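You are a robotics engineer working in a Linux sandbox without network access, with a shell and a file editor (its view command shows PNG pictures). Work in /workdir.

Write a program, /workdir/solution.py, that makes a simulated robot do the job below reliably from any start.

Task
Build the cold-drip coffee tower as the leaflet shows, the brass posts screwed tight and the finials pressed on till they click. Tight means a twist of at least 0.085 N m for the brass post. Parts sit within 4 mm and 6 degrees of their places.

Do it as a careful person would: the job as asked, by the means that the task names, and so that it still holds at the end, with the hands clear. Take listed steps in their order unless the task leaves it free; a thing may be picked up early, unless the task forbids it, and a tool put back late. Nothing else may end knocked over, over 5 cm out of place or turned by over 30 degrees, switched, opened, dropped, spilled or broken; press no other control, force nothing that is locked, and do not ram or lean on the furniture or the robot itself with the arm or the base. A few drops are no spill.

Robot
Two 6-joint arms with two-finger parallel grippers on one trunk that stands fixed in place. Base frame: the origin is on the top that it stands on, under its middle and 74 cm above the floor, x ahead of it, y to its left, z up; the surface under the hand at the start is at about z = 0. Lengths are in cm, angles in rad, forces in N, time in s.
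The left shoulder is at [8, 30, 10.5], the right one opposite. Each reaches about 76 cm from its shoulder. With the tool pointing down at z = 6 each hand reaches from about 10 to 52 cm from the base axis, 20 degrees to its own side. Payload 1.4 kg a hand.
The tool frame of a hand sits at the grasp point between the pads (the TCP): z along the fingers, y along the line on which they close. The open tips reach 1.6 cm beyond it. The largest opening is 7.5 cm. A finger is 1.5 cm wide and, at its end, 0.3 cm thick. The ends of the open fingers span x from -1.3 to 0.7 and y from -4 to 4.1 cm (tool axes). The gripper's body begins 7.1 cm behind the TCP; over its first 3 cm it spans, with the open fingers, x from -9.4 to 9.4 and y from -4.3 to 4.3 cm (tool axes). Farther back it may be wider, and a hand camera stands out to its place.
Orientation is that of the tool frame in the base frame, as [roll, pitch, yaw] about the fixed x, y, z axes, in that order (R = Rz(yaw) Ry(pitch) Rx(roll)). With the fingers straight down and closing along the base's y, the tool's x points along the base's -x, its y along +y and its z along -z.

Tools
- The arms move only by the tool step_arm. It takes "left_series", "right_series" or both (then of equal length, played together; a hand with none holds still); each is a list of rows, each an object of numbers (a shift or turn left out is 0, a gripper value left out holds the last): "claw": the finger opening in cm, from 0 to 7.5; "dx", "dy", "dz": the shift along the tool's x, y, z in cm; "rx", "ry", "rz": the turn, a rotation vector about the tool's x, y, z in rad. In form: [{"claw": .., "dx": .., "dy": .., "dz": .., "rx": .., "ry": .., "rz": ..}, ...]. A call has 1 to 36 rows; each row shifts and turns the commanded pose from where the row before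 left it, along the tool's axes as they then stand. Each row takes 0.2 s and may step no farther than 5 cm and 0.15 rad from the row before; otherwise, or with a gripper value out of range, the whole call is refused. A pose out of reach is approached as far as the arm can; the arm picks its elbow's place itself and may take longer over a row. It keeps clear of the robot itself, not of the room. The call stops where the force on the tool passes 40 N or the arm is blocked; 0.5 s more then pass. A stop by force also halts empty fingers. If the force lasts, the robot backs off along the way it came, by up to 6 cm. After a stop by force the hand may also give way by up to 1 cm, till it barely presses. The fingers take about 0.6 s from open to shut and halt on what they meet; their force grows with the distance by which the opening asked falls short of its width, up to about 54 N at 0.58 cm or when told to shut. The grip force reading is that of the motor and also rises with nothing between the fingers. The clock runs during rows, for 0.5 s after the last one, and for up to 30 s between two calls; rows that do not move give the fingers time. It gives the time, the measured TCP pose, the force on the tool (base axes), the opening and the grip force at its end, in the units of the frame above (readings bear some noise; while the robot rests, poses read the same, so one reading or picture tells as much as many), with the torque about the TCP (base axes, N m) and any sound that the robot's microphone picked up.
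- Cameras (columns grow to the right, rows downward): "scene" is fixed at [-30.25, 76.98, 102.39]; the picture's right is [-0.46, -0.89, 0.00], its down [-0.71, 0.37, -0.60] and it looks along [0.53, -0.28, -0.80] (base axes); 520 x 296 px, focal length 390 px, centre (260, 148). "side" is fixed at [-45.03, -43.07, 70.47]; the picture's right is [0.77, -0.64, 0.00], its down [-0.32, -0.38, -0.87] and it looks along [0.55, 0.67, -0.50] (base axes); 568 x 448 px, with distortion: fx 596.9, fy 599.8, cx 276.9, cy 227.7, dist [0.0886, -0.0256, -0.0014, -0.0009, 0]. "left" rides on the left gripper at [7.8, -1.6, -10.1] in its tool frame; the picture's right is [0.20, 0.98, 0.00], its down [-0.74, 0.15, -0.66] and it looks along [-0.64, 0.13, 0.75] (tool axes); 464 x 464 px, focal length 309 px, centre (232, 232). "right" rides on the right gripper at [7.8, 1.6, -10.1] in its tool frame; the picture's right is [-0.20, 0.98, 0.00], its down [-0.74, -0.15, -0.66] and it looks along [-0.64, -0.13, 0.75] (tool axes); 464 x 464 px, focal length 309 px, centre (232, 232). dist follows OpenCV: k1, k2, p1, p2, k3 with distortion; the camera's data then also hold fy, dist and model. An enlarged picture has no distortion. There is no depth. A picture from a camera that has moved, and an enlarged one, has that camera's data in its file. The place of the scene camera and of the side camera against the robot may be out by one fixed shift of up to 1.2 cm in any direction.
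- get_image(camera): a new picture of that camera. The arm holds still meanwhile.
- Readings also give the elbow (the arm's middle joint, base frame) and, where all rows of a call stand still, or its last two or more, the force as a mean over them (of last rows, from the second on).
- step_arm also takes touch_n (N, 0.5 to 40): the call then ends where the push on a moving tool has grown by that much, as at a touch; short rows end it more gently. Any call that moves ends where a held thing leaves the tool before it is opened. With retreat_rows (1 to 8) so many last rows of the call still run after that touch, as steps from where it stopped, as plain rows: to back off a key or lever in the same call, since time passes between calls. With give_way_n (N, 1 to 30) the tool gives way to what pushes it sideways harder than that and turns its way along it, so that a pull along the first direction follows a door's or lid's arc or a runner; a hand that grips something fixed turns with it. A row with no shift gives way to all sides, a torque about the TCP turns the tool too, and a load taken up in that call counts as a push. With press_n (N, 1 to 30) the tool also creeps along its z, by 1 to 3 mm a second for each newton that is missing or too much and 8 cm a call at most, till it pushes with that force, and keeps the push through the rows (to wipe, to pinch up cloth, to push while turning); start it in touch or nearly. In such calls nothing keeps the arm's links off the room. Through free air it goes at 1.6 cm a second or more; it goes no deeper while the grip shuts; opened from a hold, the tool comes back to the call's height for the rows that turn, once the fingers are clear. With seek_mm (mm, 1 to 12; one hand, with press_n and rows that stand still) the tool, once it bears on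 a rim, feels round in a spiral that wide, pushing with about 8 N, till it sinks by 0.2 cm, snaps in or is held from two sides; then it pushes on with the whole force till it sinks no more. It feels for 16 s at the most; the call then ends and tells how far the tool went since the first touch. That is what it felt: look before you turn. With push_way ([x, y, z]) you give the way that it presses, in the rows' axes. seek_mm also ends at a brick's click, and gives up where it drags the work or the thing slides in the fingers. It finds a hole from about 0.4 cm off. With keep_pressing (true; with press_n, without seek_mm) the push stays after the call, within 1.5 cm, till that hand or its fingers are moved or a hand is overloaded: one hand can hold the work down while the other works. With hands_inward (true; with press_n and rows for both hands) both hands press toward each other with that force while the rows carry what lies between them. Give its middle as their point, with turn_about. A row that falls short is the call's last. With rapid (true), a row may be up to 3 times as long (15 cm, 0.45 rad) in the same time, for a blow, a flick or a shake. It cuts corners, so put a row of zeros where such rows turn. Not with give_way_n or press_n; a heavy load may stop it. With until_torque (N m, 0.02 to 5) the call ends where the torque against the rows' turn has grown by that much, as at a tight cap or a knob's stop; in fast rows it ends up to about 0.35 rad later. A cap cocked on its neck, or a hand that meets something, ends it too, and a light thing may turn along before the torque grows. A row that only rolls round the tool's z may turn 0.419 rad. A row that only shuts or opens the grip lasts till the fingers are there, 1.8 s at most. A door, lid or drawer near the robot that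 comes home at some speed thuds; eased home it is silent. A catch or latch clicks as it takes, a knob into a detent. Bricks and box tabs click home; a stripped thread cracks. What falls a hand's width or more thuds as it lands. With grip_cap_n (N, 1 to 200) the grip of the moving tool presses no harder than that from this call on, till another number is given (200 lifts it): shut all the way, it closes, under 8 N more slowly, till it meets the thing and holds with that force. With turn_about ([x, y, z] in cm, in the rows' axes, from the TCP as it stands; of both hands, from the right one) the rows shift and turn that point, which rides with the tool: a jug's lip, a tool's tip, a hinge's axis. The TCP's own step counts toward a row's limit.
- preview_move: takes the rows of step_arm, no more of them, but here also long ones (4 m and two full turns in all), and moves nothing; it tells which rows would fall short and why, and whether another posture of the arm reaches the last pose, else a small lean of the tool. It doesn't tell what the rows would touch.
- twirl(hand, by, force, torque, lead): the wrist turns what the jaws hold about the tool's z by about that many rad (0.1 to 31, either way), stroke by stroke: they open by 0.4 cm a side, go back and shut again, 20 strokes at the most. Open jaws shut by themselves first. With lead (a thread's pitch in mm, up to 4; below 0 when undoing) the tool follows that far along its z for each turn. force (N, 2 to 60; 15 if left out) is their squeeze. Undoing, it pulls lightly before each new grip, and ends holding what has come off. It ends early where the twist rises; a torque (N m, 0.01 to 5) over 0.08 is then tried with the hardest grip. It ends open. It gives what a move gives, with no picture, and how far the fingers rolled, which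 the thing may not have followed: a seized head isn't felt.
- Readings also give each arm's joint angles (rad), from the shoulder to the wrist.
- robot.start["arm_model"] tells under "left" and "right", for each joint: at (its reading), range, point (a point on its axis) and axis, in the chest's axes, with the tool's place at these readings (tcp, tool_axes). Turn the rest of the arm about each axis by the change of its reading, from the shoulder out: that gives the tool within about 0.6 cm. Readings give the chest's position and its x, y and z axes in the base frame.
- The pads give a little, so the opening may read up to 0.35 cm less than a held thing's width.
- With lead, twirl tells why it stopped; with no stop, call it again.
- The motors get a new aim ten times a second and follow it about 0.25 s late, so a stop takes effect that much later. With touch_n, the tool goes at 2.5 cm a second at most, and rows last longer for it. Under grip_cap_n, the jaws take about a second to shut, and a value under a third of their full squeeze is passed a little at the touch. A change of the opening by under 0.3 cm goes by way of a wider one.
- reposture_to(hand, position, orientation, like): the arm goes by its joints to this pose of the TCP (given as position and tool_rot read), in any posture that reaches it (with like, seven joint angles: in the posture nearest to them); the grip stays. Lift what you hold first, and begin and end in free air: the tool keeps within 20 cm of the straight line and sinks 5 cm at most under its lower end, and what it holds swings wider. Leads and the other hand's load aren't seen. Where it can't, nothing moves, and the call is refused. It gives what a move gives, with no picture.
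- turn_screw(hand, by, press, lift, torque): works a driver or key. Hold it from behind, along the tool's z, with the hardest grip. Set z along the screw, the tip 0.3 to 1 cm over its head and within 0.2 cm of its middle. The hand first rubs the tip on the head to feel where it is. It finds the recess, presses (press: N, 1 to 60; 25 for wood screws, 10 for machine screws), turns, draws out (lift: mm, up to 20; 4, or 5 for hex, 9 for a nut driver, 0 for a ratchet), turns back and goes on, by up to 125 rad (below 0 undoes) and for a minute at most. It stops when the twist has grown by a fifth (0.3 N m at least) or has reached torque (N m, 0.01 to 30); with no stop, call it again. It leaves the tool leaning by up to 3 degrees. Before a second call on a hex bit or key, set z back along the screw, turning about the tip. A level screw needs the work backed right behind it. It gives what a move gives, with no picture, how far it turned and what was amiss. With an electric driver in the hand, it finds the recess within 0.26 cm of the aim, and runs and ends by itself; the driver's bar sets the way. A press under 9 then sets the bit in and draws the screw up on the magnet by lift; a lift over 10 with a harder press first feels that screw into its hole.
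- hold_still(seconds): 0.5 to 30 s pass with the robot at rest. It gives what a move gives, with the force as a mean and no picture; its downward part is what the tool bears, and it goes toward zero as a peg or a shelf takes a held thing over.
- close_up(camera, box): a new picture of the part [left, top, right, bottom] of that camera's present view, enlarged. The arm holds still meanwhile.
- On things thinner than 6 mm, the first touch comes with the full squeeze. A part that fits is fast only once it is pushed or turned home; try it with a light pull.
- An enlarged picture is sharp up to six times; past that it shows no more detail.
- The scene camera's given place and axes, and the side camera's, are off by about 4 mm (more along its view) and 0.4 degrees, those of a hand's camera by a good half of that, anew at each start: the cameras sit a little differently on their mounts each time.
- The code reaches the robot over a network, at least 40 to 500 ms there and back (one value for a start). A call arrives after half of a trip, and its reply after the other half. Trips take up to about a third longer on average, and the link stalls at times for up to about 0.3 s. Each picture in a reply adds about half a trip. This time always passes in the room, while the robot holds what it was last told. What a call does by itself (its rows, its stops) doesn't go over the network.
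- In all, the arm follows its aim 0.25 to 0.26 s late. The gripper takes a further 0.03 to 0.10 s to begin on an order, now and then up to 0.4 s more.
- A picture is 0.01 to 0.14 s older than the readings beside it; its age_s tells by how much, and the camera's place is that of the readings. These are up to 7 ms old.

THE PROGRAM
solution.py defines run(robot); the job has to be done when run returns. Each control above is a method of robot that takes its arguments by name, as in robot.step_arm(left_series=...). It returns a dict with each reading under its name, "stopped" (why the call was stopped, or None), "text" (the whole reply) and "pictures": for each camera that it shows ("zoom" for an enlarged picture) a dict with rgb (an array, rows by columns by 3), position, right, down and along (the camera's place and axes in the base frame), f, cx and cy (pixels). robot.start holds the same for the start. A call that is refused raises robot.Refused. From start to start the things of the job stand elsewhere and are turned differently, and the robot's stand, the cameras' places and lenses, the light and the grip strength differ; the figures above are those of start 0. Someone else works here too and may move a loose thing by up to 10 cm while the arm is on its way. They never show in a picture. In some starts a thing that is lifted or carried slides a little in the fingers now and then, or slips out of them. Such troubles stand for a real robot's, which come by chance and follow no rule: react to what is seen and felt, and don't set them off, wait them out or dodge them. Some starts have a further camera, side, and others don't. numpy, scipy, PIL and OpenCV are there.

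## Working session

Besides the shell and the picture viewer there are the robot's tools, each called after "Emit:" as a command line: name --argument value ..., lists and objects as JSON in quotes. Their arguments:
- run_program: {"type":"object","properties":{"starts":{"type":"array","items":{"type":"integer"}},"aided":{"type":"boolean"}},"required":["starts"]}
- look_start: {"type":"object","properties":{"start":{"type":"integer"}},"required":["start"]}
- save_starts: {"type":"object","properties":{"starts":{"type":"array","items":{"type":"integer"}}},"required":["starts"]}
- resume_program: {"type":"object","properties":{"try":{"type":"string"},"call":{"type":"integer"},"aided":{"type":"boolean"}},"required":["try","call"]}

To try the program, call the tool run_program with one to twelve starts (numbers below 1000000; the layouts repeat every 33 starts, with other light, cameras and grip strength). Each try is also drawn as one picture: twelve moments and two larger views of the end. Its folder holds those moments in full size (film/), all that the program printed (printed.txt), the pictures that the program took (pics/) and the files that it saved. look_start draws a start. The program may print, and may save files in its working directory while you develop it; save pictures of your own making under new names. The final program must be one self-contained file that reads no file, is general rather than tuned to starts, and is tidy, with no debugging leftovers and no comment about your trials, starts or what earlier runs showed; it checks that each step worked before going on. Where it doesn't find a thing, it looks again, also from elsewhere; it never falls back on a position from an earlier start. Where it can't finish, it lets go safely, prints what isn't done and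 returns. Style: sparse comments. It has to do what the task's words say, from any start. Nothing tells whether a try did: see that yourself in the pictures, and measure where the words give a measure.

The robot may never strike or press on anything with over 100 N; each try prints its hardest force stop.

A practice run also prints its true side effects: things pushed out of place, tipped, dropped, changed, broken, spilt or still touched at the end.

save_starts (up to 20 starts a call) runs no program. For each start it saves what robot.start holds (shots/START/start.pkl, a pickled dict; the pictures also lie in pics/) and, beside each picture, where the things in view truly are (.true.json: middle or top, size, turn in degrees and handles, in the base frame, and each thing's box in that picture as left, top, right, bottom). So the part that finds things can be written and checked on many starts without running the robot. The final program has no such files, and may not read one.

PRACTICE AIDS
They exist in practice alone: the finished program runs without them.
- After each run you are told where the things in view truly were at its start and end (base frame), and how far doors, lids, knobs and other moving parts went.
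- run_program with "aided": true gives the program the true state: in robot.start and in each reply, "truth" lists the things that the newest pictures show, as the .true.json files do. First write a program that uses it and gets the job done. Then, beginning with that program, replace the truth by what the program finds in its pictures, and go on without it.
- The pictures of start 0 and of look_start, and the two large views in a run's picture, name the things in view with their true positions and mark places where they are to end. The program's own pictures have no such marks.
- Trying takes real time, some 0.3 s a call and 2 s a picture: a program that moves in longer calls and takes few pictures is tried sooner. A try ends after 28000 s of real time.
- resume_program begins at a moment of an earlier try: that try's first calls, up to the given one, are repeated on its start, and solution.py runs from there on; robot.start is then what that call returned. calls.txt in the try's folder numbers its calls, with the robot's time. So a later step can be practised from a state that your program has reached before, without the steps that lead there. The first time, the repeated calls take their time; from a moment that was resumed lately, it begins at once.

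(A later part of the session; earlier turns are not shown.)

```bash
cd /workdir && sed -n 320,600p src/h_job.py
```

```text
    def find_tower(self, arm):
        self.base.loosen(spread(4, 0, 0, 8))
        for _ in range(3):
            self.look(arm)
            if self.base.matched:
                return
            self.peek([arm], apply(self.base.pose(), SURFACE['base'][::7]), None, 60)

    def confirm(self, arm, part, place):
        """Checks by sight that a part sits in its place, unless nothing of it can be seen."""
        misses = 0
        for attempt in range(6):
            if attempt:
                self.suppose_seated(part, place, 1 + misses // 2)
                lines = self.view(part, 45)
            else:
                lines = self.look(arm)
            if part in lines:
                miss, tilt = part.relative()[:3, 3] - place.offset, tilt_of(part.relative()) * max(RADIUS[part.kind], 2) ** 0.5
                if lines[part].quality > 0.55 and norm(miss[:2]) < 0.36 and -0.4 < miss[2] < 0.33 and tilt < 5.5 * DEG:
                    return
                misses += 1
            if misses > 3 or misses > 1 and attempt == 5:
                part.state = 'loose'
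                if not part.matched:
                    self.lose(part)
                raise Trouble(f'the {part.kind} does not sit in its place')
        self.suppose_seated(part, place)

    def settle(self, part, place, slack_):
        """Takes into the estimate that a part rests in its place."""
        M = part.relative()
        miss = np.r_[M[:3, 3] - place.offset, np.cross(UP, M[:3, 2])[:2]]
        G = part.motion_against(place.parent, place.parent.pose() @ at(M[:3, 3]))[:5]
        self.est.measure(G, -miss, spread(slack_, 0.05, 0.4, 0)[:5])

    # -------- screwing

    def plan_strokes(self, post):
        """The station from which the post can be turned farthest, and the headings of a stroke."""
        best, least, place = None, np.inf, place_of(post)
        for arm in self.arms.values():
            space, point = self.space(arm, [post], True), place.point()
            for lean in LEANS[(LEANS >= 0) & (LEANS < 0.6)]:
                run, grip, extra = [], grip_of('brass', lean), 1.5 * lean + self.whim() + norm((point - arm.foot)[:2]) / 50
                for heading in bearing(arm.side, point) + np.arange(120, -121, -10) * DEG if extra - 3.6 < least else []:
                    q = space.aim(at(point, heading) @ grip)
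                    run = run + [heading] if q is not None and slack(q) > 0.1 and space.clearance(q, place.opening) > 0.8 else []
                    cost = extra - min(len(run) * 10 * DEG, 3.6)
                    if len(run) > 4 and cost < least:
                        start = best_of([Station(space, place, h, grip, point, 0.3 * (run[0] - h)) for h in run[::2]])
                        if start:
                            best, least = (start, np.array(run)), cost
        if not best:
            raise Trouble('no way to turn the brass post')
        return best

    def tighten(self, post):
        """Turns the post stroke by stroke till it stands firm against a steady twist. Returns the arm that did it."""
        def heading():
            return sweep.mean() + wrap(heading_of(arm.pose()) - sweep.mean())

        def turn_to(goal, sink=0.0, **options):
            headings = np.linspace(heading(), goal, int(abs(goal - heading()) / 0.15) + 2)[1:]
            return self.follow(arm, [at(place.point() - UP * sink, h) @ station.grip for h in headings], 4, 0.135, **options)

        def screw_to(goal, **options):
            """Returns the twist with which the post resists at the end, or infinity if that stopped the hand."""
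            before = heading()
            stopped = turn_to(goal, 0.12, free=False, **options)
            post.turned += before - heading()
            return np.inf if stopped else arm.torque[2] + np.cross(arm.position() - place.point(), arm.force)[2] / 100

        station, sweep = self.plan_strokes(post)
        arm, place, limit, resists, firm = station.arm, station.place, 0.13, False, 0
        self.reach_round(station, [q for h in sweep[::3] if (q := station.space.aim(at(place.point(), h) @ station.grip)) is not None])
        try:
            for _ in range(int(45 / np.ptp(sweep)) + 6):
                if not resists or heading() - sweep[-1] < 0.4:
                    turn_to(min(sweep[0], sweep[-1] + 1.2) if resists else sweep[0])
                self.claw(arm, 0, 200)
                if arm.width < 1.2:
                    raise Trouble('the fingers missed the brass post')
                if resists:  # the joints' friction can also stop a stroke
                    resists = np.median([screw_to(h, rest=2) for h in heading() - 0.05 * np.arange(1, 5)]) > FIRM
                    firm, limit = firm + resists, min(limit + 0.04, 0.25)
                    if resists and post.turned > 17 or firm > 3:
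                        return arm
                resists = resists or screw_to(sweep[-1], until_torque=limit) > 0.9 * FIRM
                self.claw(arm, place.opening)
            raise Trouble('the brass post does not get tight')
        finally:
            if arm.width < place.opening - 0.5:
                self.claw(arm, place.opening)
            turn_to(station.heading)
            self.rise(station)

    # -------- the steps

    def put_aside(self, arm):
        kind = arm.load.kind
        standing_up, laid_down = self.standing_places(kind, [arm], 14), self.lying_places(kind, [arm]) if kind in LYING else []
        for place in laid_down + standing_up if kind == 'valve' else arm.load.homes + standing_up + laid_down:
            if station := self.plan_delivery(arm, place):
                return self.set_down(station)
        raise Trouble(f'no place to put the {kind} down')

    def carry(self, parts, place):
        """Takes one of the parts for the place. Tells whether it is now in the hand; if not, it was set down on the way there."""
        route = self.plan([place_of(part) for part in parts], place)
        if not route and self.daring:
            route = self.plan([source for part in parts for source in awkward_places(part)], place)
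        if not route:
            self.daring = min(self.daring + 1, 4)
            self.view(parts[0], 45)
            raise Stuck(f'no way to carry the {place.kind}')
        start, end = route[:2]
        self.take(start)
        if end.place.parent:
            return True
        self.set_down(self.plan_delivery(start.arm, end.place) or end)
        return False

    def move_off(self, part, arm):
        for place in self.free_places(part.kind, [arm])[:1]:
            self.carry([part], place)

    def clear_behind(self, seat):
        """Brings parts forward that could not be reached well once the seat is filled."""
        coming = [seat.point() + SURFACE[seat.kind]]
        for part in self.parts:
            if part.movable() and 0 < self.access(part, coming) > self.access(part):
                self.move_off(part, self.nearest_arms(self.base)[0])

    def clear_round(self, part):
        """Carries off one of the things that stand nearest to a part."""
        tree = KDTree(apply(part.pose(), SURFACE[part.kind]))
        gaps = {other: tree.query(apply(other.pose(), SURFACE[other.kind]))[0].min() for other in self.parts if other.movable()}
        near = sorted((other for other, gap in gaps.items() if other is not part and gap < 9), key=gaps.get)
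        for other in near[self.setbacks % 2:][:1]:
            self.move_off(other, self.nearest_arms(other)[0])

    def find(self, kind):
        self.search(lambda: not any(part.lost() and part.kind == kind for part in self.parts), 10)
        if not self.search(lambda: self.loose(kind)):
            self.setbacks += 4
            raise Trouble(f'the {kind} is not found')
        return self.loose(kind)

    def fetch(self, seat):
        """Gets a part for the seat into a hand that can set it there."""
        for _ in range(5):
            parts = self.find(seat.kind)
            groups = [[part] for part in parts if part.fallen()] + [[part for part in parts if not part.fallen()]]
            groups = [group for group in groups if group]
            parts = [part for part in parts if part.way] or groups[self.setbacks // 4 % len(groups)]
            try:
                if self.carry(parts, seat):
                    return
            except Stuck:
                if self.daring > 2 and len(groups) == 1:
                    self.clear_round(parts[0])
                raise
        raise Trouble(f'no way to carry the {seat.kind}')

    def bring(self, seat):
        """Sets a part of the right kind on the seat. Returns it and the arm that did it."""
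        if self.holder() and self.holder().load.kind != seat.kind:
            self.put_aside(self.holder())
        if not self.holder():
            for part in self.find(seat.kind):
                gap = norm(part.position() - seat.pose()[:3, 3])
                if gap < 3.5 and not part.way and not part.fallen():  # it fell into its seat
                    part.way = seat.way
                    if gap < 0.6 and part.kind != 'finial':
                        part.state = 'built'
                        self.suppose_seated(part, seat)
                        return part, self.nearest_arms(part)[0]
            if self.setbacks < 4:
                self.clear_behind(seat)
            self.fetch(seat)
        arm = self.holder()
        station = self.plan_delivery(arm, seat)
        if not station or self.holds_badly(arm) or self.setbacks % 4 == 3 and seat.kind != 'valve':
            self.put_aside(arm)
            raise Trouble(f'the {seat.kind} has to be taken anew')
        part = self.set_down(station)
        part.state = 'built'
        return part, arm

    def fit(self, seat):
        """Carries out one step of the leaflet, with new attempts where something goes wrong."""
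        self.seat, self.setbacks, self.daring, part = seat, 0, 0, None
        while True:
            try:
                if not part or part.state != 'built':
                    part, arm = self.bring(seat)
                if part.kind != 'finial' and part.turned < 6:
                    self.confirm(arm, part, seat)
                if part.kind != 'brass':
                    return self.settle(part, seat, 0.1)
                part.reset(self.base, at(seat.offset), spread(0.05, 0.2, 1, 0))
                arm = self.tighten(part)
                part.reset(self.base, at(seat.offset - UP * THREAD), spread(0.02, 0.05, 0.4, 0))
                self.base.loosen(spread(0.1, 0, 0, 1))
                return self.look(arm)
            except Trouble as trouble:
                self.setbacks += 1
                if self.setbacks > 15:
                    raise
                print(f'{trouble}; trying again')

    def inward(self, parent, z, play):
        """The shift that brings a seat towards the tower's axis, so that the offsets of stacked parts do not add up."""
        shift = (self.base.position() - apply(parent.pose(), UP * z)) * [1, 1, 0]
        return min(norm(shift), play) * unit(shift) @ parent.pose()[:3, :3]

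    def seat_for(self, kind):
        """The next free seat for that kind of part."""
        if kind == 'brass':
            seats = [Place(kind, self.base, (*xy, 2.4 + THREAD)) for xy in BOLTS]
        elif kind == 'deck':
            seats = [Place(kind, self.base, (0, 0, 21.4 if self.built(kind) else 11.6))]
        else:
            below, z = RESTS_ON[kind]
            parents = sorted(self.built(below), key=lambda part: -part.position()[2])
            seats = [Place(kind, parent, UP * z + self.inward(parent, z, PLAY.get(kind, 0)))
                     for parent in (parents if kind in ('black', 'finial') else parents[:1])]
        seats = [seat for seat in seats if all(norm(part.position() - seat.point()) > 2 for part in self.built(kind))]
        return max(seats, key=lambda seat: norm((seat.point() - self.nearest_arms(self.base)[0].foot)[:2]))

    def find_studs(self):
        for _ in range(6):
            if self.base.sharpest < 0.11:
                self.base.state = 'built'
                return
            if not self.search(lambda: self.base.state != 'missing'):
                break
            self.peek(self.arms.values(), np.c_[circle(6, 6), np.zeros(6)] + self.base.middle(), None, 36)
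        raise Trouble('the studs of the base are not seen')

    def leave(self):
        """Lets go of whatever is held and takes both hands away from the tower."""
        for arm in self.arms.values():
            with contextlib.suppress(Trouble):
                if arm.load:
                    self.put_aside(arm)
            with contextlib.suppress(Trouble):
                self.make_way(arm, self.base.position() + np.array([(*p, z) for p in circle(8, 12) for z in range(0, 33, 4)]))


RESTS_ON = {
    'beaker': ('base', 1.25), 'collar': ('beaker', 6.7), 'narrow': ('deck', -0.55), 'filter': ('narrow', 1.8),
    'spreader': ('narrow', 5.9), 'black': ('brass', 10.2), 'finial': ('black', 9.8), 'wide': ('deck', -0.62),
    'valve': ('wide', 0.3), 'lid': ('wide', 6.5),
}
PLAY = dict.fromkeys(('collar', 'narrow', 'spreader', 'wide', 'lid'), 0.07)
LEAFLET = [*['brass'] * 3, 'beaker', 'collar', 'deck', 'narrow', 'filter', 'spreader', *['black'] * 3, 'deck', *['finial'] * 3,
           'wide', 'valve', 'lid']


def run(robot):
    builder, steps = Builder(robot), list(LEAFLET)
    try:
        builder.survey()
        builder.find_studs()
        while steps:
            builder.fit(builder.seat_for(steps[0]))
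            steps.pop(0)
    except Exception as trouble:
        print(f'Stopped: {trouble}. Not done: {", ".join(steps)}.')
    builder.leave()
```

```bash
cd /workdir && export OMP_NUM_THREADS=1 && cat dev/mock.py | head -120; cat dev/wrap.py
```

```text
"""kinematic dry run from a survey checkpoint: python dev/mock.py RUN S [S..]"""
import sys,os,subprocess,json,pickle
src=''.join(open(f).read() for f in sorted(__import__('glob').glob('/workdir/src/[a-z]_*.py')))+open('/workdir/dev/wrap.py').read().replace('#CFG#','CFG.update(views=False,pics=999)')
open('/tmp/mock_sol.py','w').write(src);exec(compile(src,'/tmp/mock_sol.py','exec'))
class Refused(Exception): pass
class R:
    Refused=Refused
    def __init__(s,b):
        s.start={};s.t=0;s.b=b
        s.M={k:links(k,a.q)[6] for k,a in b.arms.items()};s.w={k:7.5 for k in SIDES};s.turn=0
        for k,a in b.arms.items(): a.command=a.reading=s.M[k]
    def step_arm(s,**kw):
        out=dict(stopped=None,text='');b=s.b
        for k in SIDES:
            rows=kw.get(k+'_series',[]);assert len(rows)<=36
            for r in rows:
                d=np.array([r.get(a,0.) for a in('dx','dy','dz','rx','ry','rz')]);assert norm(d[:3])<=5 and norm(d[3:])<=0.15
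                if 'until_torque' in kw:
                    s.turn+=norm(d[3:])
                    if s.turn>18.8: out['stopped']='torque';break
                s.M[k]=s.M[k]@frame(rot(d[3:]),d[:3]);s.t+=0.2
                assert slack(joints_for(k,s.M[k]))>-0.03,(k,joints_for(k,s.M[k]))
                if 'claw' in r:
                    s.w[k]=r['claw']
                    if r['claw']==0: s.w[k]=GRIPS[min([p for p in b.parts if p.kind in GRIPS and (p.state=='loose' or p.kind=='brass')],key=lambda p:norm(apply(p.pose(),UP*GRIPS[p.kind][0])-b.arms[k].position())-(4.4 if p.kind=='deck' else 0)).kind][1]
            if b.arms[k].load and b.arms[k].load.kind=='brass': s.turn=0
            q=joints_for(k,s.M[k]);g=SIDES[k]
            out.update({k+'_position':[float(v) for v in s.M[k][:3,3].round(2)],k+'_tool_rot':list(Rotation.from_matrix(s.M[k][:3,:3]).as_euler('xyz')),k+'_width':s.w[k],k+'_joint angles':[-g*q[0],q[1],0,q[2]+np.pi/2,q[3],g*q[4]+np.pi/2,-g*q[5]],k+'_contact_force':[0,0,0],k+'_wrist_torque':[0,0,0.3*(s.turn>18.8)],k+'_finger_force':0})
        s.t+=0.5;out['time_s']=round(s.t,1)
        return out
    def get_image(s,camera): return dict(pictures={camera:None})
    def close_up(s,camera,box): return dict(pictures={'zoom':None})
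def study(b,name,data,wary=False):
    for p in b.parts: p.matched=True
    return {}
Bench.study=study
Builder.press_home=lambda b,arm:None
FRICTION[:]=0;BACKLASH[0]=1e-9
def load(run_,S,k=0):
    b,steps,n=_load(f'/workdir/data/{run_}/{S}/ck{k:02d}.pkl',None);b.clicked=False;b.daring=0
    for a in b.arms.values(): a.refused=[]
    b.decoys=[]
    for p in b.parts+[b.rack]: p.homes=[];p.tumbled=False
    for p in b.parts+[b.rack]:
        if not hasattr(p,"ray"):
            p.ray,p.handled=None,False;p.trusted=p.pose() if p.ever_seen else None
            if p.ever_seen: b.known_free+=list(p.position()[:2]+circle(max(RADIUS[p.kind],4),8))
            if p is b.rack and p.ever_seen: p.state="loose"
    b.robot=Spy(R(b));return b,steps
if __name__=='__main__':
  for S in sys.argv[2:]:
    os.makedirs(f'/tmp/mock{S}',exist_ok=True);os.chdir(f'/tmp/mock{S}');_LOG[0]=None;_T0[0]=time.process_time()
    b,steps=load(sys.argv[1],S)
    try:
        while steps:
            log('STEP',19-len(steps),steps[0]);b.fit(b.seat_for(steps[0]));steps.pop(0)
        b.leave()
    except Exception: log(traceback.format_exc())
    L=open('log.txt').read()
    _print(S,'left',steps[:1],'calls',b.robot.n,'t',b.robot.t,'cpu %.0f'%(time.process_time()-_T0[0]),'takes',L.count('> take'),sorted(set(l for l in L.split('\n') if l.startswith('##') or 'Error' in l)),flush=True)


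# ======== development wrapper ========
import pickle, sys, time, traceback, io, os, json
np.set_printoptions(precision=2, suppress=True, linewidth=200)
_G = globals()
CFG = dict(until=99, resume=None, views=True, calls=1000, pics=290, cpu=420); _T0 = [0]
#CFG#
_NAMES={'tall glass beaker':'beaker','beaker collar':'collar','narrow coffee glass':'narrow','stemmed steel filter':'filter','steel drip spreader':'spreader','wide water glass':'wide','wooden water lid':'lid','brass drip valve':'valve','round deck':'deck','black post':'black','brass post':'brass','brass finial':'finial'}
class _P(pickle.Pickler):
    def persistent_id(s, o):
        if isinstance(o, type) and _G.get(o.__name__) is o and o.__module__ == Bench.__module__: return o.__name__
        if isinstance(o, Spy): return '@robot'
class _U(pickle.Unpickler):
    robot = None
    def persistent_load(s, n): return s.robot if n == '@robot' else _G[n]
def _dump(o, f):
    with open(f, 'wb') as h: _P(h).dump(o)
def _load(f, robot=None):
    u = _U(open(f, 'rb')); u.robot = robot; return u.load()
_LOG = [None]
def log(*a):
    if _LOG[0] is None: _LOG[0] = open('log.txt', 'w', buffering=1)
    _print(*a, file=_LOG[0])
_print = print
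def print(*a):
    log('##', *a)
class Spy:
    def __init__(s, robot):
        s.r, s.start, s.Refused, s.n, s.t, s.truth, s.pics = robot, robot.start, robot.Refused, 0, 0, None, 0
    def __getattr__(s, name):
        def f(**kw):
            if s.n > CFG['calls'] or s.pics > CFG['pics'] or time.process_time() - _T0[0] > CFG['cpu']: raise KeyError('dev cap')
            r = getattr(s.r, name)(**kw); s.n += 1
            if 'time_s' in r: s.t = r['time_s']
            if name in ('get_image', 'close_up'): s.truth = r.get('truth'); s.pics += 1
            else:
                side = 'left' if 'left_series' in kw else 'right'
                extra = [l for l in r["text"].split("\n") if l and "joints allow" not in l and not l.startswith(('right_', 'left_', 'chest', 'time', 'truth'))]
                rows = kw.get(side + '_series', [])
                log(f'   {s.n} t{s.t:.0f} {name[:4]} {side[0]} n{len(rows)}', 'claw %.1f' % rows[0]['claw'] if rows and 'claw' in rows[0] else '', {k: v for k, v in kw.items() if 'series' not in k} or '',
                    r[side + '_position'], 'F', r[side + '_contact_force'], 'Tz', r[side + '_wrist_torque'][2], 'w', r[side + '_width'], r[side + '_finger_force'], r['stopped'] or '', ' | '.join(extra)[:300])
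            return r
        return f
def _draw(pic, lines, blocks=()):
    sc = 1.5 if pic.size.max() < 700 else 1
    im = cv2.resize(pic.rgb[:, :, ::-1], None, fx=sc, fy=sc, interpolation=cv2.INTER_CUBIC)
    im = np.ascontiguousarray(np.clip(255 * (np.clip(im, 0, 255) / 255.) ** 0.75, 0, 255).astype(np.uint8))
    for l in lines:
        for x, y in l.uv: cv2.circle(im, (int((x * sc - .5) * 16), int((y * sc - .5) * 16)), 9, (0, 255, 0) if l.quality > .42 else (0, 0, 255), -1, cv2.LINE_AA, 4)
        cv2.putText(im, '%s %.2f' % (l.part.kind[:5], l.quality), tuple(int(v) for v in np.clip(l.uv.max(0) * sc, 0, im.shape[1] - 70)), 0, 0.4, (255, 255, 0), 1)
    return im
def _true(b, part):
    c = [t for t in b.robot.truth or [] if _NAMES.get(t['name']) == part.kind]
    c = [(norm(np.array(t['centre']) - apply(part.pose(), UP * (HEIGHT[part.kind] if part.kind != 'base' else 0) / 2)), t) for t in c]
    return min(c, key=lambda a: a[0])[1] if c else None
Picture.__getstate__ = lambda s: {k: v for k, v in s.__dict__.items() if k not in ('rgb', 'smooth', 'levels', 'known')}
def _ps(s, d): s.__dict__.update(d); s.known = np.ones(s.size[::-1], bool)
Picture.__setstate__ = _ps
def _pc(s):
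    o = Picture.__new__(Picture); o.__dict__.update(s.__dict__); return o
Picture.__copy__ = _pc
_MOVES = []
_rows = Arm.rows
def rows(a, path):
    out = _rows(a, path); a.dbg = (a.q.copy(), np.array(path), joints_for(a.side, a.command)); return out
Arm.rows = rows
_play = Bench.play
def play(b, arm, path, *a, **k):
    out = _play(b, arm, path, *a, **k)
    _MOVES.append(dict(n=b.robot.n, side=arm.side, q0=arm.dbg[0], path=arm.dbg[1][-4:], cmd=arm.dbg[2], q=arm.q.copy(), F=arm.force, free=k.get('free', True), rest=k.get('rest', 0), stopped=out, load=arm.load and arm.load.kind, play=arm.play, expected=arm.expected, reading=arm.reading, moves=arm.free_moves)); arm.dbg = None
    return out
Bench.play = play
_study = Bench.study
def study(b, name, data, wary=False):
    if CFG['views']:
        os.makedirs('looks', exist_ok=True)
        _dump((b, name, dict(data, rgb=None) if name in SIDES else data, b.robot.pics, b.robot.truth), 'looks/%04d.pkl' % b.robot.n)
    t0 = time.process_time(); out = _study(b, name, data, wary)
    if out is None:
        log(f'   {b.robot.n} look {name} WARY'); return None
    log(f'   {b.robot.n} look {name} f{data["f"]:.0f} cpu{time.process_time() - t0:.1f}', ' '.join('%s%s:%.2f/%d' % (p.kind[:5], p.state[0].upper(), l.quality, 100 * len(l.uv) / l.whole) for p, l in out.items()) or 'REJECTED', 'MISSING' if b.missing() else '', *[p.kind for p in b.missing()])
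    for p in out:
        if p.state == 'held' and (t := _true(b, p)): log('      held est-true', p.middle() - t['centre'], 'tilt est %.1f true' % (tilt_of(p.pose()) / DEG), t['tilt'], 'true', t['centre'])
    if CFG['views']:
        os.makedirs('views', exist_ok=True)
        cv2.imwrite('views/%04d.jpg' % b.robot.n, _draw(Picture(b.cameras[name], data), out.values()), [cv2.IMWRITE_JPEG_QUALITY, 80])
    return out
Bench.study = study
def _say(x):
    if isinstance(x, Station): return 'St(%s %s h%.0f lean%.0f cost%.1f at %s)' % (x.arm.side[0], x.place.kind, wrap(x.heading) / DEG, np.arctan2(levelled(x.grip)[0, 2], -x.grip[2, 2]) / DEG, x.price, x.point) + (' tilt%.0f' % (x.place.tilt / DEG) if x.place.tilt else '')
    if isinstance(x, Place): return 'Place(%s %s)' % (x.kind, x.point())
    if isinstance(x, Part): return 'Part(%s %s tilt %.1f)' % (x.kind, x.position(), tilt_of(x.pose()) / DEG)
    if isinstance(x, Arm): return x.side
    if isinstance(x, (float, np.floating)): return '%.2f' % x
    if isinstance(x, tuple) and isinstance(x[-1], np.ndarray): return _say(x[0]) + str(x[1][[0, -1]] / DEG)
    if isinstance(x, (list, tuple)) and x and isinstance(x[0], Station): return '[%s .. %s]' % (_say(x[0]), _say(x[-1]))
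    if isinstance(x, list) and x and isinstance(x[0], Place): return _say(x[0])
    if isinstance(x, (bool, int, str, type(None))) or isinstance(x, np.ndarray) and x.size < 4: return str(x)
    return ''
def _trace(cls, name, after=None):
    f = getattr(cls, name)
    def g(b, *a, **k):
        t0 = time.process_time()
        if after is not _off: log(f' > {name}', *map(_say, a))
        out = f(b, *a, **k)
        if after: log(f' < {name}', _say(out), after(b, *a), 'cpu%.1f' % (time.process_time() - t0))
        return out
    setattr(cls, name, g)
def _off(b, st, *a):
    p = st.arm.load
    return 'off %s h %.2f tilt %.1f' % (p.position() - st.place.point(), b.height_over(st), tilt_of(p.pose()) / DEG) if p else ''
for _n in ('take', 'set_down', 'tighten', 'put_aside', 'find_tower', 'peek', 'lose', 'press_home', 'carry'): _trace(Builder, _n)
for _n in ('line_up', 'lower', 'twist'): _trace(Builder, _n, _off)
for _n in ('plan', 'plan_strokes'): _trace(Builder, _n, lambda *a: '')
_trace(Builder, 'confirm', lambda b, arm, p, pl, *a: 'miss %s tilt %.1f' % (p.relative()[:3, 3] - pl.offset, tilt_of(p.relative()) / DEG))
_take = Builder.take
_DROP = dict(steps=set(), k=-1)
def take(b, station):
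    _take(b, station)
    if CFG.get('real') or _DROP['k'] not in _DROP['steps'] or station.place.kind != LEAFLET[_DROP['k']]: return
    _DROP['steps'].discard(_DROP['k']); arm = station.arm; part = arm.load; rng = np.random.default_rng(b.robot.n)
    space, load = b.space(arm), (part.kind, part.relative())
    spots = [s for s in b.free_spots(5, [arm]) if s[0] > 17][:8] or b.free_spots(2, [arm])
    for _ in range(3000):
        tilt = rng.uniform(*{'finial': (70, 110), 'filter': (100, 140)}.get(part.kind, (50, 90))) * DEG
        N = at(spots[rng.integers(len(spots))] + UP * rng.uniform(4, 9), rng.uniform(0, 6.3)) @ frame(ry(tilt) @ rz(rng.uniform(0, 6.3))) @ at(-UP * HEIGHT[part.kind] / 2)
        q = space.aim(N @ inverse(load[1]))
        if q is not None and abs((N @ inverse(load[1]))[2, 1]) < 0.5 and space.clearance(q, 7.5, load) > 1.2:
            try: b.go(arm, q); break
            except Trouble: pass
    log('INJECT', part.kind, part.middle(), 'tilt %.0f' % (tilt_of(part.pose()) / DEG))
    b.claw(arm, min(arm.width + 2.5, 7.5)); b.call('hold_still', seconds=1.5)
    load, arm.load = arm.load, None
    way = b.space(arm, spare=0).column(arm.pose(), arm.position(), [3, 7], -1)
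    if way: b.follow(arm, [p for p, _ in way])
    b.claw(arm, 0); arm.load = load; b.check_load(arm)
Builder.take = take
_go = Bench.go
def go(b, arm, goal, opening=None):
    if not (CFG.get('real') and arm.load and _DROP['k'] in _DROP['steps'] and arm.load.kind == LEAFLET[_DROP['k']]): return _go(b, arm, goal, opening)
    _DROP['steps'].discard(_DROP['k']); rng = np.random.default_rng(b.robot.n + _DROP['S'])
    u = [0, rng.uniform(0.4, 0.97), 1][rng.choice(3, p=CFG['real'])]
    path = b.space(arm).route(goal, arm.width, (arm.load.kind, arm.load.relative()), b.ground())
    if u and path:
        k = u * (len(path) - 1); b.play(arm, path[1:int(k) + 1] + [path[int(k)] + (k % 1) * (path[int(np.ceil(k))] - path[int(k)])])
    log('INJECT', arm.load.kind, arm.load.position(), 'u %.2f' % u)
    b.claw(arm, min(arm.width + 0.8, 7.5)); b.call('hold_still', seconds=1.5)
    b.check_load(arm, True)
Bench.go = go
def run(robot):
    if CFG.get('drops'):
        S = int(os.getcwd().split('start')[-1].split('_')[0]); rng = np.random.default_rng(S); _DROP['S'] = S
        kinds = rng.choice(CFG.get('kinds') or list(LYING), CFG['drops'], replace=False)
        _DROP['steps'] = {int(rng.choice([i for i, x in enumerate(LEAFLET) if x == k])) for k in kinds}
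    spy = Spy(robot); steps = list(LEAFLET); b = None
    try:
        if CFG['resume']:
            S = int(os.getcwd().split('start')[-1].split('_')[0]); run_, k = CFG['resume'][S]
            b, steps, spy.n = _load('/workdir/runs/%03d_start%d/ck%02d.pkl' % (run_, S, k), spy)
        else:
            b = Builder(spy); b.survey(); b.find_studs()
            log('SURVEY', spy.n, 't', spy.t, 'pics', spy.pics, 'cpu %.0f' % time.process_time(), *[_say(p) for p in b.parts], 'yaw %.1f' % (yaw_of(b.base.pose()) / DEG))
        while True:
            k = len(LEAFLET) - len(steps)
            _dump((b, steps, spy.n), 'ck%02d.pkl' % k)
            if not steps or k >= CFG['until']: break
            log(f'STEP {k} {steps[0]} call {spy.n} t {spy.t} cpu {time.process_time():.0f}')
            _DROP['k'] = k; b.fit(b.seat_for(steps[0])); steps.pop(0)
    except (Trouble, robot.Refused) as trouble:
        log(traceback.format_exc()); _print('Stopped:', trouble)
    except Exception:
        log(traceback.format_exc()); _print(traceback.format_exc()[-300:])
    try:
        if b and CFG['until'] > 20: b.leave()
    except Exception: log(traceback.format_exc())
    try:
        if b and spy.truth:
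            T = {(t['name'], *t['centre']): t for c in b.cameras for t in robot.get_image(camera=c)['truth']}.values()
            o = np.round(b.base.position()[:2] * 2 - (0.0, 0)) / 2
            log('TRUE', o, *['%s %+.0f%+.0f z%.1f%s |' % (_NAMES[t['name']][:3], *(10 * (np.array(t['centre'][:2]) - o)), t['centre'][2], ' t%d' % t['tilt'] if t['tilt'] else '') for t in sorted(T, key=lambda t: t['centre'][2]) if t['name'] in _NAMES and norm(t['centre'][:2] - o) < 2])
    except Exception: log(traceback.format_exc())
    pickle.dump(_MOVES, open('moves.pkl', 'wb'))
    log('END', len(LEAFLET) - len(steps), 'calls', spy.n, 't', spy.t, 'cpu %.0f' % time.process_time())
    _print('steps', len(LEAFLET) - len(steps), 'calls', spy.n, 'pics', spy.pics, 'cpu %.0f' % time.process_time())
```

```bash
cd /workdir && export OMP_NUM_THREADS=1 && (timeout 550 python dev/mock_lie.py 1 6 collar spreader lid > /tmp/ml1.txt 2>&1 & timeout 550 bash -c 'python dev/mock.py 033 108 2>&1 | cut -c1-330 > /tmp/m108.txt'; wait); cat /tmp/ml1.txt /tmp/m108.txt
```

```text
0 111 collar [23. 19.] yaw 0 gap 2.7 ok takes 5 setb 4 cpu 73 40 40 140 140 70 70 28 28 28 28
1 155 spreader [ 16. -10.] yaw 0 gap 8.9 ok takes 3 setb 0 cpu 17 140 140 70 70 45 45
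2 115 lid [ 35. -11.] yaw 0 gap 7.1 ok takes 3 setb 0 cpu 11 140 140 70 70 45 45
3 112 collar [39. 10.] yaw 0 gap 6.8 ok takes 3 setb 0 cpu 17 140 140 70 70 28 28
4 133 spreader [ 49. -19.] yaw 0 gap 15.9 ok takes 3 setb 0 cpu 10 140 140 70 70 28 28
5 114 lid [26.  4.] yaw 0 gap 4.7 ok takes 3 setb 0 cpu 10 140 140 70 70 45 45
108 left [] calls 677 t 916.7 cpu 40 takes 19 []
```

```bash
cd /workdir && export OMP_NUM_THREADS=1 && cat /tmp/chk.py; ls data/037/313 | head -30; grep -n "INJECT\|STEP 17\|STEP 18\|^##" data/037/313/log.txt | cut -c1-200 | tail -30; grep -n "INJECT\|STEP 17\|STEP 18\|^##" data/037/327/log.txt | cut -c1-200 | tail -20
```

```text
import sys
exec(open('/workdir/dev/lk.py').read())
S,kind,first,count=sys.argv[1],sys.argv[2],int(sys.argv[3]),int(sys.argv[4])
fs=[f for f in sorted(glob.glob(f"""/workdir/data/{os.environ.get("R","037")}/{S}/looks/*.pkl""")) if int(os.path.basename(f)[:4])>=first][:count]
for f in fs:
    b,name,data=look_at(f)
    if b.seat is None:
        try: b.seat=b.seat_for(kind)
        except Exception as e: print('no seat',e); continue
    ps=[p for p in b.parts if p.kind==kind and p.state!='built']
    st0=[(p.state,round(tilt_of(p.pose())/DEG)) for p in ps]
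    t0=time.process_time();out=_study(b,name,data)
    tr=[(t['centre'],t['tilt']) for t in b.robot.truth or [] if _NAMES.get(t['name'])==kind]
    print(os.path.basename(f)[:4],name,st0,'->',[(p.kind,p.state,p.middle().round(1),round(tilt_of(p.pose())/DEG),p.matched) for p in ps],'true',tr,'cpu%.1f'%(time.process_time()-t0))
ck00.pkl
ck01.pkl
ck02.pkl
ck03.pkl
ck04.pkl
ck05.pkl
ck06.pkl
ck07.pkl
ck08.pkl
ck09.pkl
ck10.pkl
ck11.pkl
ck12.pkl
ck13.pkl
ck14.pkl
ck15.pkl
ck16.pkl
ck17.pkl
log.txt
looks
moves.pkl
pics
views
601:## no way to carry the filter; trying again
610:## no way to carry the filter; trying again
620:## the filter is not where it was; trying again
630:## the filter is not where it was; trying again
645:## no way to carry the filter; trying again
654:## the filter is not where it was; trying again
662:## the filter is not where it was; trying again
678:## the filter is not where it was; trying again
686:## the filter is not where it was; trying again
701:## the filter is not where it was; trying again
709:## the filter is not where it was; trying again
803:## the spreader slipped out of the fingers; trying again
915:## the spreader does not sit in its place; trying again
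938:## the spreader is not seen in the fingers; trying again
947:## the spreader slipped out of the fingers; trying again
1001:## the spreader does not sit in its place; trying again
1182:## the spreader does not go in; trying again
1322:## the spreader does not go in; trying again
1341:## the spreader has to be taken anew; trying again
1354:## the fingers missed the spreader; trying again
1362:## the spreader is not where it was; trying again
1594:## the finial is not where it was; trying again
1602:## the finial is not where it was; trying again
1697:INJECT finial [15.69 19.24  9.18] u 0.00
1701:## the finial slipped out of the fingers; trying again
1720:## the finial is not where it was; trying again
1817:STEP 17 valve call 1149 t 2027.2 cpu 322
1832:INJECT valve [36.26  9.11 30.16] u 0.79
1836:## the valve slipped out of the fingers; trying again
1958:## the valve is not found; trying again
423:INJECT narrow [51.42 14.26 14.47] u 0.44
427:## the narrow slipped out of the fingers; trying again
447:## the narrow is not where it was; trying again
813:INJECT finial [30.48  8.26 27.5 ] u 0.76
817:## the finial slipped out of the fingers; trying again
837:## the finial has to be taken in another way; trying again
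1003:STEP 17 valve call 693 t 1324.9 cpu 125
1018:INJECT valve [35.94 17.85 30.04] u 0.87
1022:## the valve slipped out of the fingers; trying again
1102:## the valve is not where it was; trying again
1228:## the valve is not found; trying again
1371:## the valve is not found; trying again
```

```bash
cd /workdir && sed -n 1,140p src/a_geom.py
```

```text
"""Builds the cold-drip coffee tower.

Every part is a known solid of revolution. One Kalman filter holds the poses of the parts, the cameras and the
errors of both arms, and is corrected by matching the parts' outlines to edges in the pictures. Each part is
looked at, gripped, lined up by sight over its seat, set down by feel and checked. Lengths are in cm.
"""
import contextlib
import copy
import functools
import itertools

import cv2
import numpy as np
from numpy.linalg import norm
from scipy.linalg import block_diag
from scipy.optimize import linear_sum_assignment
from scipy.spatial import ConvexHull, KDTree
from scipy.spatial.transform import Rotation

DEG = np.pi / 180
UP = np.array([0.0, 0.0, 1.0])


# ---------------------------------------------------------------- rigid motions

def rot(vector):
    return cv2.Rodrigues(np.array(vector, float))[0]


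def rotvec(R):
    return Rotation.from_matrix(R).as_rotvec()


def rx(a):
    c, s = np.cos(a), np.sin(a)
    return np.array([[1, 0, 0], [0, c, -s], [0, s, c]])


def ry(a):
    c, s = np.cos(a), np.sin(a)
    return np.array([[c, 0, s], [0, 1, 0], [-s, 0, c]])


def rz(a):
    c, s = np.cos(a), np.sin(a)
    return np.array([[c, -s, 0], [s, c, 0], [0, 0, 1]])


def frame(R=np.eye(3), p=(0, 0, 0)):
    M = np.eye(4)
    M[:3, :3], M[:3, 3] = R, p
    return M


def at(p, yaw=0.0):
    return frame(rz(yaw), p)


def inverse(M):
    return frame(M[:3, :3].T, -M[:3, :3].T @ M[:3, 3])


def apply(M, X):
    return np.asarray(X, float) @ M[:3, :3].T + M[:3, 3]


def raised(M, height):
    return frame(M[:3, :3], M[:3, 3] + UP * height)


def about(point, vector):
    R = rot(vector)
    return frame(R, point - R @ point)


def between(A, B, u):
    return frame(A[:3, :3] @ rot(u * rotvec(A[:3, :3].T @ B[:3, :3])), A[:3, 3] + u * (B[:3, 3] - A[:3, 3]))


def skew(p):
    return np.array([[0, -p[2], p[1]], [p[2], 0, -p[0]], [-p[1], p[0], 0]])


def adjoint(M):
    """Carries a small motion (shift, turn) from the frame M to the frame that M is given in."""
    A = np.zeros((6, 6))
    A[:3, :3] = A[3:, 3:] = M[:3, :3]
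    A[:3, 3:] = skew(M[:3, 3]) @ M[:3, :3]
    return A


def wrap(angle, period=2 * np.pi):
    return (angle + period / 2) % period - period / 2


def yaw_of(M):
    return np.arctan2(M[1, 0], M[0, 0])


def tilt_of(M):
    return np.arccos(np.clip(M[2, 2], -1, 1))


def lies(M):
    return tilt_of(M) > 60 * DEG


def on_end(M):
    return abs(M[2, 2]) > 0.9


def unit(v):
    return v / (norm(v, axis=-1, keepdims=True) + 1e-12)


def circle(radius, count):
    a = np.arange(count) * 2 * np.pi / count
    return radius * np.c_[np.cos(a), np.sin(a)]


# ---------------------------------------------------------------- the arms

SIDES = {'left': 1, 'right': -1}
WRIST_TO_TOOL = np.array([[0, 0, 1.0], [0, 1, 0], [-1, 0, 0]])
TCP_OFFSET = np.array([4.4, 0, 16.63])
UPPER_ARM, FOREARM, WRIST = 26.4, np.array([24.5, 0, 6.0]), 7.4
LIMITS = np.array([[-2.58, 2.58], [-1.535, 2.059], [-1.535, 1.483], [-1.535, 1.535], [-1.535, 1.535], [-2.059, 2.059]])
OPEN, PINCH = 7.5, (-0.1, 0, 0.8)


def foot_of(side):
    return np.array([6, 30.0 * SIDES[side], 10.5])


def links(side, q):
    """The frames of the six joints and of the tool."""
    turns = (rz(q[0]), ry(q[1]), ry(q[2]), ry(q[3]), rz(q[4]), rx(q[5]), WRIST_TO_TOOL)
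    shifts = (foot_of(side), (2, 0, 0), (0, 0, UPPER_ARM), FOREARM, (WRIST, 0, 0), (0, 0, 0), WRIST_TO_TOOL @ TCP_OFFSET)
    return list(itertools.accumulate(map(frame, turns, shifts), np.matmul))
```

```bash
cd /workdir && export OMP_NUM_THREADS=1 && sed -n 140,342p src/a_geom.py; cat dev/lk.py; sed -n 1836,1880p data/037/313/log.txt | cut -c1-170 | grep look
```

```text
def joint_twists(frames):
    axes = np.array([M[:3, k] for M, k in zip(frames, (2, 1, 1, 1, 2, 0))])
    return np.c_[np.cross([M[:3, 3] for M in frames[:6]], axes), axes].T


def joints_for(side, M):
    """The joint angles that put the tool at M, or None."""
    w = M[:3, 3] - M[:3, :3] @ TCP_OFFSET - foot_of(side)
    swing = np.arctan2(w[1], w[0])
    N = rz(-swing) @ M[:3, :3] @ WRIST_TO_TOOL.T
    pitch = np.arctan2(-N[2, 0], N[0, 0])
    u, v = np.hypot(w[0], w[1]) - 2 - WRIST * np.cos(pitch), w[2] + WRIST * np.sin(pitch)
    d = np.hypot(u, v)
    c = (UPPER_ARM ** 2 + d * d - FOREARM @ FOREARM) / (2 * UPPER_ARM * d)
    if abs(c) > 1:
        return None
    shoulder = np.arctan2(u, v) - np.arccos(c)
    fore = np.arctan2(UPPER_ARM * np.cos(shoulder) - v, u - UPPER_ARM * np.sin(shoulder)) + np.arctan2(FOREARM[2], FOREARM[0])
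    return np.array([swing, shoulder, fore - shoulder, pitch - fore, np.arcsin(np.clip(N[1, 0], -1, 1)),
                     np.arctan2(-N[1, 2], N[1, 1])])


def slack(q):
    return -1.0 if q is None else min((q - LIMITS[:, 0]).min(), (LIMITS[:, 1] - q).min())


def hand_pose(p, heading, lean):
    """The tool at p with its closing line level and its fingers leaning towards heading."""
    return frame(rz(heading) @ ry(np.pi / 2 - lean) @ WRIST_TO_TOOL, p)


def heading_of(M):
    return np.arctan2(-M[0, 1], M[1, 1])


def bearing(side, p):
    return np.arctan2(*(np.asarray(p)[:2] - foot_of(side)[:2])[::-1])


class Block:
    """A convex piece of the robot or the room."""

    def __init__(self, corners):
        self.corners = np.array(corners, float)
        hull = ConvexHull(self.corners)
        self.corners, self.planes = self.corners[hull.vertices], np.unique(np.round(hull.equations, 5), axis=0)
        self.centre = (self.corners.min(0) + self.corners.max(0)) / 2
        self.radius = norm(self.corners - self.centre, axis=1).max()
        edges = np.vstack([np.linspace(*hull.points[face[[k, k - 1]]], 20) for face in hull.simplices for k in range(3)])
        self.samples = edges[np.unique(np.round(edges / 2.5), axis=0, return_index=True)[1]]

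    def distance(self, X):
        return (X @ self.planes[:, :3].T + self.planes[:, 3]).max(1)

    def hides(self, X, eye, margin):
        a = X @ self.planes[:, :3].T + self.planes[:, 3] - margin
        b = self.planes[:, :3] @ eye + self.planes[:, 3] - margin
        if b.max() < 1:
            return np.zeros(len(X), bool)
        with np.errstate(all='ignore'):
            t = a / (a - b)
        enter, leave = np.where(a > 0, t, 0).max(1), np.where(b > 0, t, 1).min(1)
        return (enter < leave) & ~((a > 0) & (b > 0)).any(1)


def box(x, y, z):
    return list(itertools.product(x, y, z))


def rod(a, b, radius):
    a, b = np.array(a, float), np.array(b, float)
    across = np.linalg.svd((b - a)[None])[2][1:]
    return [p + r for p in (a, b) for r in circle(radius * 1.05, 8) @ across]


def finger(sign):
    tip, waist, root = box((-0.6, 0.7), (0, 0.3), [1.6]), box((-3.2, 0.7), (0, 0.8), [-1.1]), box((-8.6, 0.7), (0.1, 2.7), [-6.3])
    return [Block(np.array(piece) * [1, sign, 1]) for piece in (tip + waist, waist + root)]


FINGERS = {1: finger(1), -1: finger(-1)}
PALM = [Block(box((-9.4, 1.0), (-4.8, 4.8), (-9.0, -6.3))), Block(rod((-4.4, 0, -9), (-4.4, 0, -20), 3.4))]
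HAND_CAMERA = {side: [Block(box((7.3, 10.2), (-1.6 * s - 1.4, -1.6 * s + 1.4), (-12.7, -9.7))),
                      Block(rod((0, 0, -9), (8.7, -1.6 * s, -11.6), 0.9))] for side, s in SIDES.items()}
LINK_BLOCKS = [Block(rod((0, 0, -10.4), (0, 0, -9), 3.3) + rod((0.7, 0, -1), (1, 0, 3.6), 4.8)),
               Block(box((-3.6, 3.6), (-4.2, 4.2), (0, 30))),
               Block(box((-3.5, 8), (-4.2, 4.2), (-3.6, 8.5)) + box([27.5], (-3.6, 3.6), (2.8, 9.4))),
               Block(box((-2, 11), (-4.2, 4.2), (-3.4, 3.6)) + box((3.5, 11), (-3.2, 3.2), [10]))]


def arm_blocks(side, frames, width):
    """The pieces of an arm, each with its frame."""
    tool = frames[6]
    pieces = [(block, tool @ at((0, sign * width / 2, 0))) for sign in (1, -1) for block in FINGERS[sign]]
    return pieces + [(block, tool) for block in PALM + HAND_CAMERA[side]] + list(zip(LINK_BLOCKS, frames))


MAST = [Block(rod((0, 0, 0), (0, 0, 9), 5.4)), Block(rod((1, 0, 8), (-16, 0, 55), 2.6)), Block(box((-19, -6), (-6, 6), (54, 68)))]


# ---------------------------------------------------------------- the parts

def solid(z0, z1, r0, r1=None, bore=0.0, edges='bts', xy=(0, 0)):
    """A frustum. Its edges that show: b bottom, t top, s sides, i top of the bore, j bottom of the bore."""
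    return (*xy, z0, z1, r0, r0 if r1 is None else r1, bore, edges)


def post(shoulder, top):
    return [solid(0.02, shoulder, 0.84), solid(shoulder, top - 0.43, 0.396, edges='s'), solid(top - 0.43, top, 0.4, 0.23, edges='ts')]


def cap(radius, bore):
    return [solid(0, 0.7, radius - 0.515, radius - 0.33, bore=bore, edges='bs'), solid(0.7, 1.68, radius, bore=bore, edges='btsi')]


def footed_glass(radius, foot, height):
    return [solid(0.06, 0.3, 1.772, 1.9, edges='b'), solid(0.3, foot, 1.9, edges='s'),
            solid(foot, height, radius, bore=radius - 0.25, edges='btsi')]


BOLTS = circle(5.5, 3)
RACK = [(kind, (x, y, 0.8)) for kind, y in (('brass', -2.8), ('black', 2.8)) for x in (-8.75, -3.25, 2.25)] + [('valve', (8.75, 0, 1.1))]
SHAPES = {
    'base': [solid(0, 1.21, 8.58, edges='b'), solid(1.21, 2.39, 8.58, bore=2.92, edges='btsi')]
    + [solid(2.4, 3.55, 0.29, edges='s', xy=xy) for xy in BOLTS],
    'deck': [solid(0, 1.0, 6.995, bore=2.01, edges='btsij')] + [solid(1.0, 1.0, 0.48, edges='t', xy=xy) for xy in BOLTS],
    'brass': post(9.2, 11.8),
    'black': post(8.8, 11.0),
    'valve': [solid(0, 1.7, 0.3, edges='s'), solid(1.7, 2.13, 0.888, edges='bt'), solid(2.15, 7.5, 0.26, edges='s'),
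              solid(7.5, 9.0, 0.49, edges='bs'), solid(9.0, 9.4, 0.49, 0.3, edges='ts')],
    'finial': [solid(0, 1.55, 0.893, edges='bs'), solid(1.55, 2.2, 0.9, 0.51, edges='ts')],
    'beaker': [solid(0.17, 7.4, 2.797, bore=2.55, edges='btsi')],
    'narrow': footed_glass(2.39, 1.7, 6.6),
    'wide': footed_glass(2.894, 1.76, 7.2),
    'collar': cap(2.78, 1.2),
    'spreader': cap(2.385, 0.3),
    'lid': cap(2.88, 0.735),
    'filter': [solid(0.09, 0.36, 1.98, edges='bt'), solid(0.36, 2.6, 0.296, edges='s'), solid(2.6, 3.7, 0.538)],
    'rack': [solid(0, 0.8, 3.4, xy=(x, y)) for x in (-8.75, -3.25, 2.25, 8.75) for y in (-2.8, 2.8)] + [solid(0.8, 2.8, 1.2, xy=(8.75, 0))],
}
GLASSES, CAPS = ('beaker', 'narrow', 'wide'), ('collar', 'spreader', 'lid')
HEIGHT = {kind: max(s[3] for s in shape) for kind, shape in SHAPES.items()}
RADIUS = {kind: max(s[4] for s in shape) for kind, shape in SHAPES.items()}
LYING = {'valve': 93.4 * DEG, 'filter': 113.2 * DEG, **dict.fromkeys(('brass', 'black', 'finial', *GLASSES, *CAPS), 90 * DEG)}


def lift_of(kind, tilt):
    """The height of a part's origin when it is tilted and touches the table."""
    return max(r * np.sin(tilt) - z * np.cos(tilt) for s in SHAPES[kind] for z, r in zip(s[2:4], s[4:6]))


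def outline(kind, eye, focal, gap):
    """Points on the edges that a part shows to the eye (in its own frame), and the edges' directions there."""
    points, ways = [], []
    for x, y, z0, z1, r0, r1, bore, edges in SHAPES[kind]:
        d = eye - [x, y, (z0 + z1) / 2]
        per_cm, level = focal / norm(d) / gap, np.hypot(d[0], d[1])
        for edge in edges:
            if edge == 's':
                cosine = ((r0 + r1) / 2 + (r1 - r0) / (z1 - z0) * d[2]) / level
                if abs(cosine) > 0.95:
                    continue
                count = int(np.clip((z1 - z0) * per_cm * level / norm(d), 1, 40))
                u = (np.arange(count)[:, None] + 0.5) / count * 0.9 + 0.05
                for a in np.arctan2(d[1], d[0]) + np.array([-1, 1]) * np.arccos(cosine):
                    low = np.array([x + r0 * np.cos(a), y + r0 * np.sin(a), z0])
                    way = np.array([x + r1 * np.cos(a), y + r1 * np.sin(a), z1]) - low
                    points.append(low + u * way)
                    ways.append(np.tile(unit(way), (count, 1)))
            else:
                r, z = {'b': (r0, z0), 't': (r1, z1), 'i': (bore, z1), 'j': (bore, z0)}[edge]
                ring = circle(1, int(np.clip(6.3 * r * per_cm, 6, 140)))
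                points.append(np.c_[[x, y] + r * ring, np.full(len(ring), z)])
                ways.append(np.c_[-ring[:, 1], ring[:, 0], np.zeros(len(ring))])
    return np.vstack(points), np.vstack(ways)


def hidden_by(kind, X, eye, margin=0.03):
    """Which points the part hides from the eye (all in its own frame)."""
    hidden, D = np.zeros(len(X), bool), eye - X
    for x, y, z0, z1, r0, r1, bore, _ in SHAPES[kind]:
        if z1 == z0:
            continue
        P, r = X[:, :2] - [x, y], min(r0, r1) - margin
        with np.errstate(all='ignore'):
            ta, tb = (z0 + margin - X[:, 2]) / D[:, 2], (z1 - margin - X[:, 2]) / D[:, 2]
            a, b = (D[:, :2] ** 2).sum(1), (P * D[:, :2]).sum(1)
            root = np.sqrt(b * b - a * ((P * P).sum(1) - r * r))
            enter = np.maximum(np.maximum(np.minimum(ta, tb), (-b - root) / a), 0)
            leave = np.minimum(np.minimum(np.maximum(ta, tb), (-b + root) / a), 1)
            through = enter < leave
            if bore:
                ends = [norm(P + D[:, :2] * t[:, None], axis=1) for t in (enter, leave)]
                through &= np.maximum(*ends) > bore + margin
        hidden |= through
    return hidden


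def on_silhouette(kind, X, way, eye):
    aside = 0.15 * unit(np.cross(way, X - eye))
    return ~(hidden_by(kind, 2 * (X + aside) - eye, eye) & hidden_by(kind, 2 * (X - aside) - eye, eye))
"""offline access to the looks of a run"""
import sys,os,glob,pickle
_src=''.join(open(f).read() for f in sorted(glob.glob('/workdir/src/[a-z]_*.py')))+open('/workdir/dev/wrap.py').read().replace('#CFG#','CFG.update(views=False)')
open('/tmp/lk_sol.py','w').write(_src);exec(compile(_src,'/tmp/lk_sol.py','exec'))
_LOG[0]=open('/dev/null','w');print=_print
def _fill(b):
    for a in b.arms.values(): a.refused=getattr(a,'refused',[])
    b.seat=getattr(b,"seat",None)
    for p in b.parts+[b.rack]: p.tumbled=getattr(p,"tumbled",p.handled or p.fallen())
    b.daring=getattr(b,"daring",0);b.decoys=getattr(b,"decoys",[])
    for p in b.parts+[b.rack]:
        if not hasattr(p,"ray"):
            p.ray,p.handled=None,False;p.trusted=p.pose() if p.ever_seen else None
            if p.ever_seen and p.state!="held": b.known_free+=list(p.position()[:2]+circle(max(RADIUS[p.kind],4),8))
            if p is b.rack and p.ever_seen: p.state="loose"
class Dummy: n=0;pics=0;truth=None
def look_at(f):
    b,name,data,k,truth=_load(f,Dummy());d=os.path.dirname(os.path.dirname(f));n=int(os.path.basename(f)[:4])
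    if data['rgb'] is None: data['rgb']=cv2.imread(sorted((p for p in glob.glob(d+'/pics/*.png') if '/000_' not in p),key=lambda p:int(os.path.basename(p).split('_')[0]))[k-1])[:,:,::-1].copy()
    b.robot.truth=truth;_fill(b)
    return b,name,data
   1162 look left f309 cpu2.1 deckB:0.99/8 deckB:0.94/57 narroB:0.94/13 wideB:0.67/84 finiaB:0.70/100 finiaB:0.53/26 finiaB:0.85/100 blackB:0.78/16 blackB:0.96/35 MISSING
   1164 look left f309 cpu3.8 baseB:0.91/71 deckB:0.82/24 beakeB:0.98/14 narroB:0.93/5 brassB:0.83/58 brassB:0.78/21 blackB:0.76/23 
   1166 look left WARY
   1168 look left f309 cpu2.6 valveL:0.26/100 
   1170 look left f309 cpu0.3 baseB:0.90/48 deckB:0.70/8 collaB:0.61/10 beakeB:0.97/17 narroB:0.84/6 brassB:0.83/55 brassB:0.91/42 valveL:0.43/100 
   1172 look left f309 cpu4.5 baseB:0.90/74 deckB:0.83/40 collaB:0.91/8 lidL:0.88/100 beakeB:0.95/31 narroB:0.75/46 spreaB:0.82/32 brassB:0.83/60 brassB:0.72/35 blackB:0.
   1174 look left f309 cpu1.1 deckB:0.94/11 deckB:0.92/45 narroB:0.73/48 wideB:0.70/89 spreaB:0.82/53 finiaB:0.88/76 finiaB:0.89/100 blackB:0.95/14 blackB:0.94/44 MISSING
   1175 look side f977 cpu3.2 baseB:0.91/39 deckB:0.73/47 deckB:0.42/18 collaB:0.83/27 beakeB:0.88/34 narroB:0.89/11 spreaB:0.61/15 brassB:0.86/23 brassB:0.86/63 brassB:0
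   1177 look left f309 cpu5.3 baseB:0.92/79 deckB:0.84/49 deckB:0.83/42 collaB:0.97/18 lidL:0.80/100 beakeB:0.95/36 narroB:0.79/46 wideB:0.59/29 spreaB:0.71/76 finiaB:0.8
   1179 look right f309 cpu5.6 baseB:0.83/28 deckB:0.87/71 deckB:0.87/69 collaB:0.82/52 beakeB:0.87/22 narroB:0.79/43 wideB:0.64/54 spreaB:0.70/47 finiaB:0.54/29 finiaB:0
   1181 look left f309 cpu0.7 baseB:0.93/20 lidL:0.86/81 MISSING valve
   1183 look right f309 cpu3.7 baseB:0.91/73 deckB:0.85/25 lidL:0.89/100 beakeB:0.85/18 brassB:0.91/30 brassB:0.86/47 blackB:0.88/26 MISSING valve
   1185 look right f309 cpu5.9 baseB:0.91/78 deckB:0.86/68 deckB:0.85/70 collaB:0.78/37 beakeB:0.87/21 narroB:0.77/33 wideB:0.64/43 spreaB:0.81/62 finiaB:0.78/38 finiaB:0
   1187 look left f309 cpu1.7 deckB:0.98/9 deckB:0.93/58 narroB:0.96/13 wideB:0.67/73 finiaB:0.73/100 finiaB:0.84/100 blackB:0.76/29 blackB:0.98/21 MISSING valve
   1189 look left f309 cpu3.3 baseB:0.91/79 deckB:0.87/44 lidL:0.78/85 beakeB:0.99/20 brassB:0.79/56 brassB:0.90/52 blackB:0.78/9 blackB:0.98/50 MISSING valve
```

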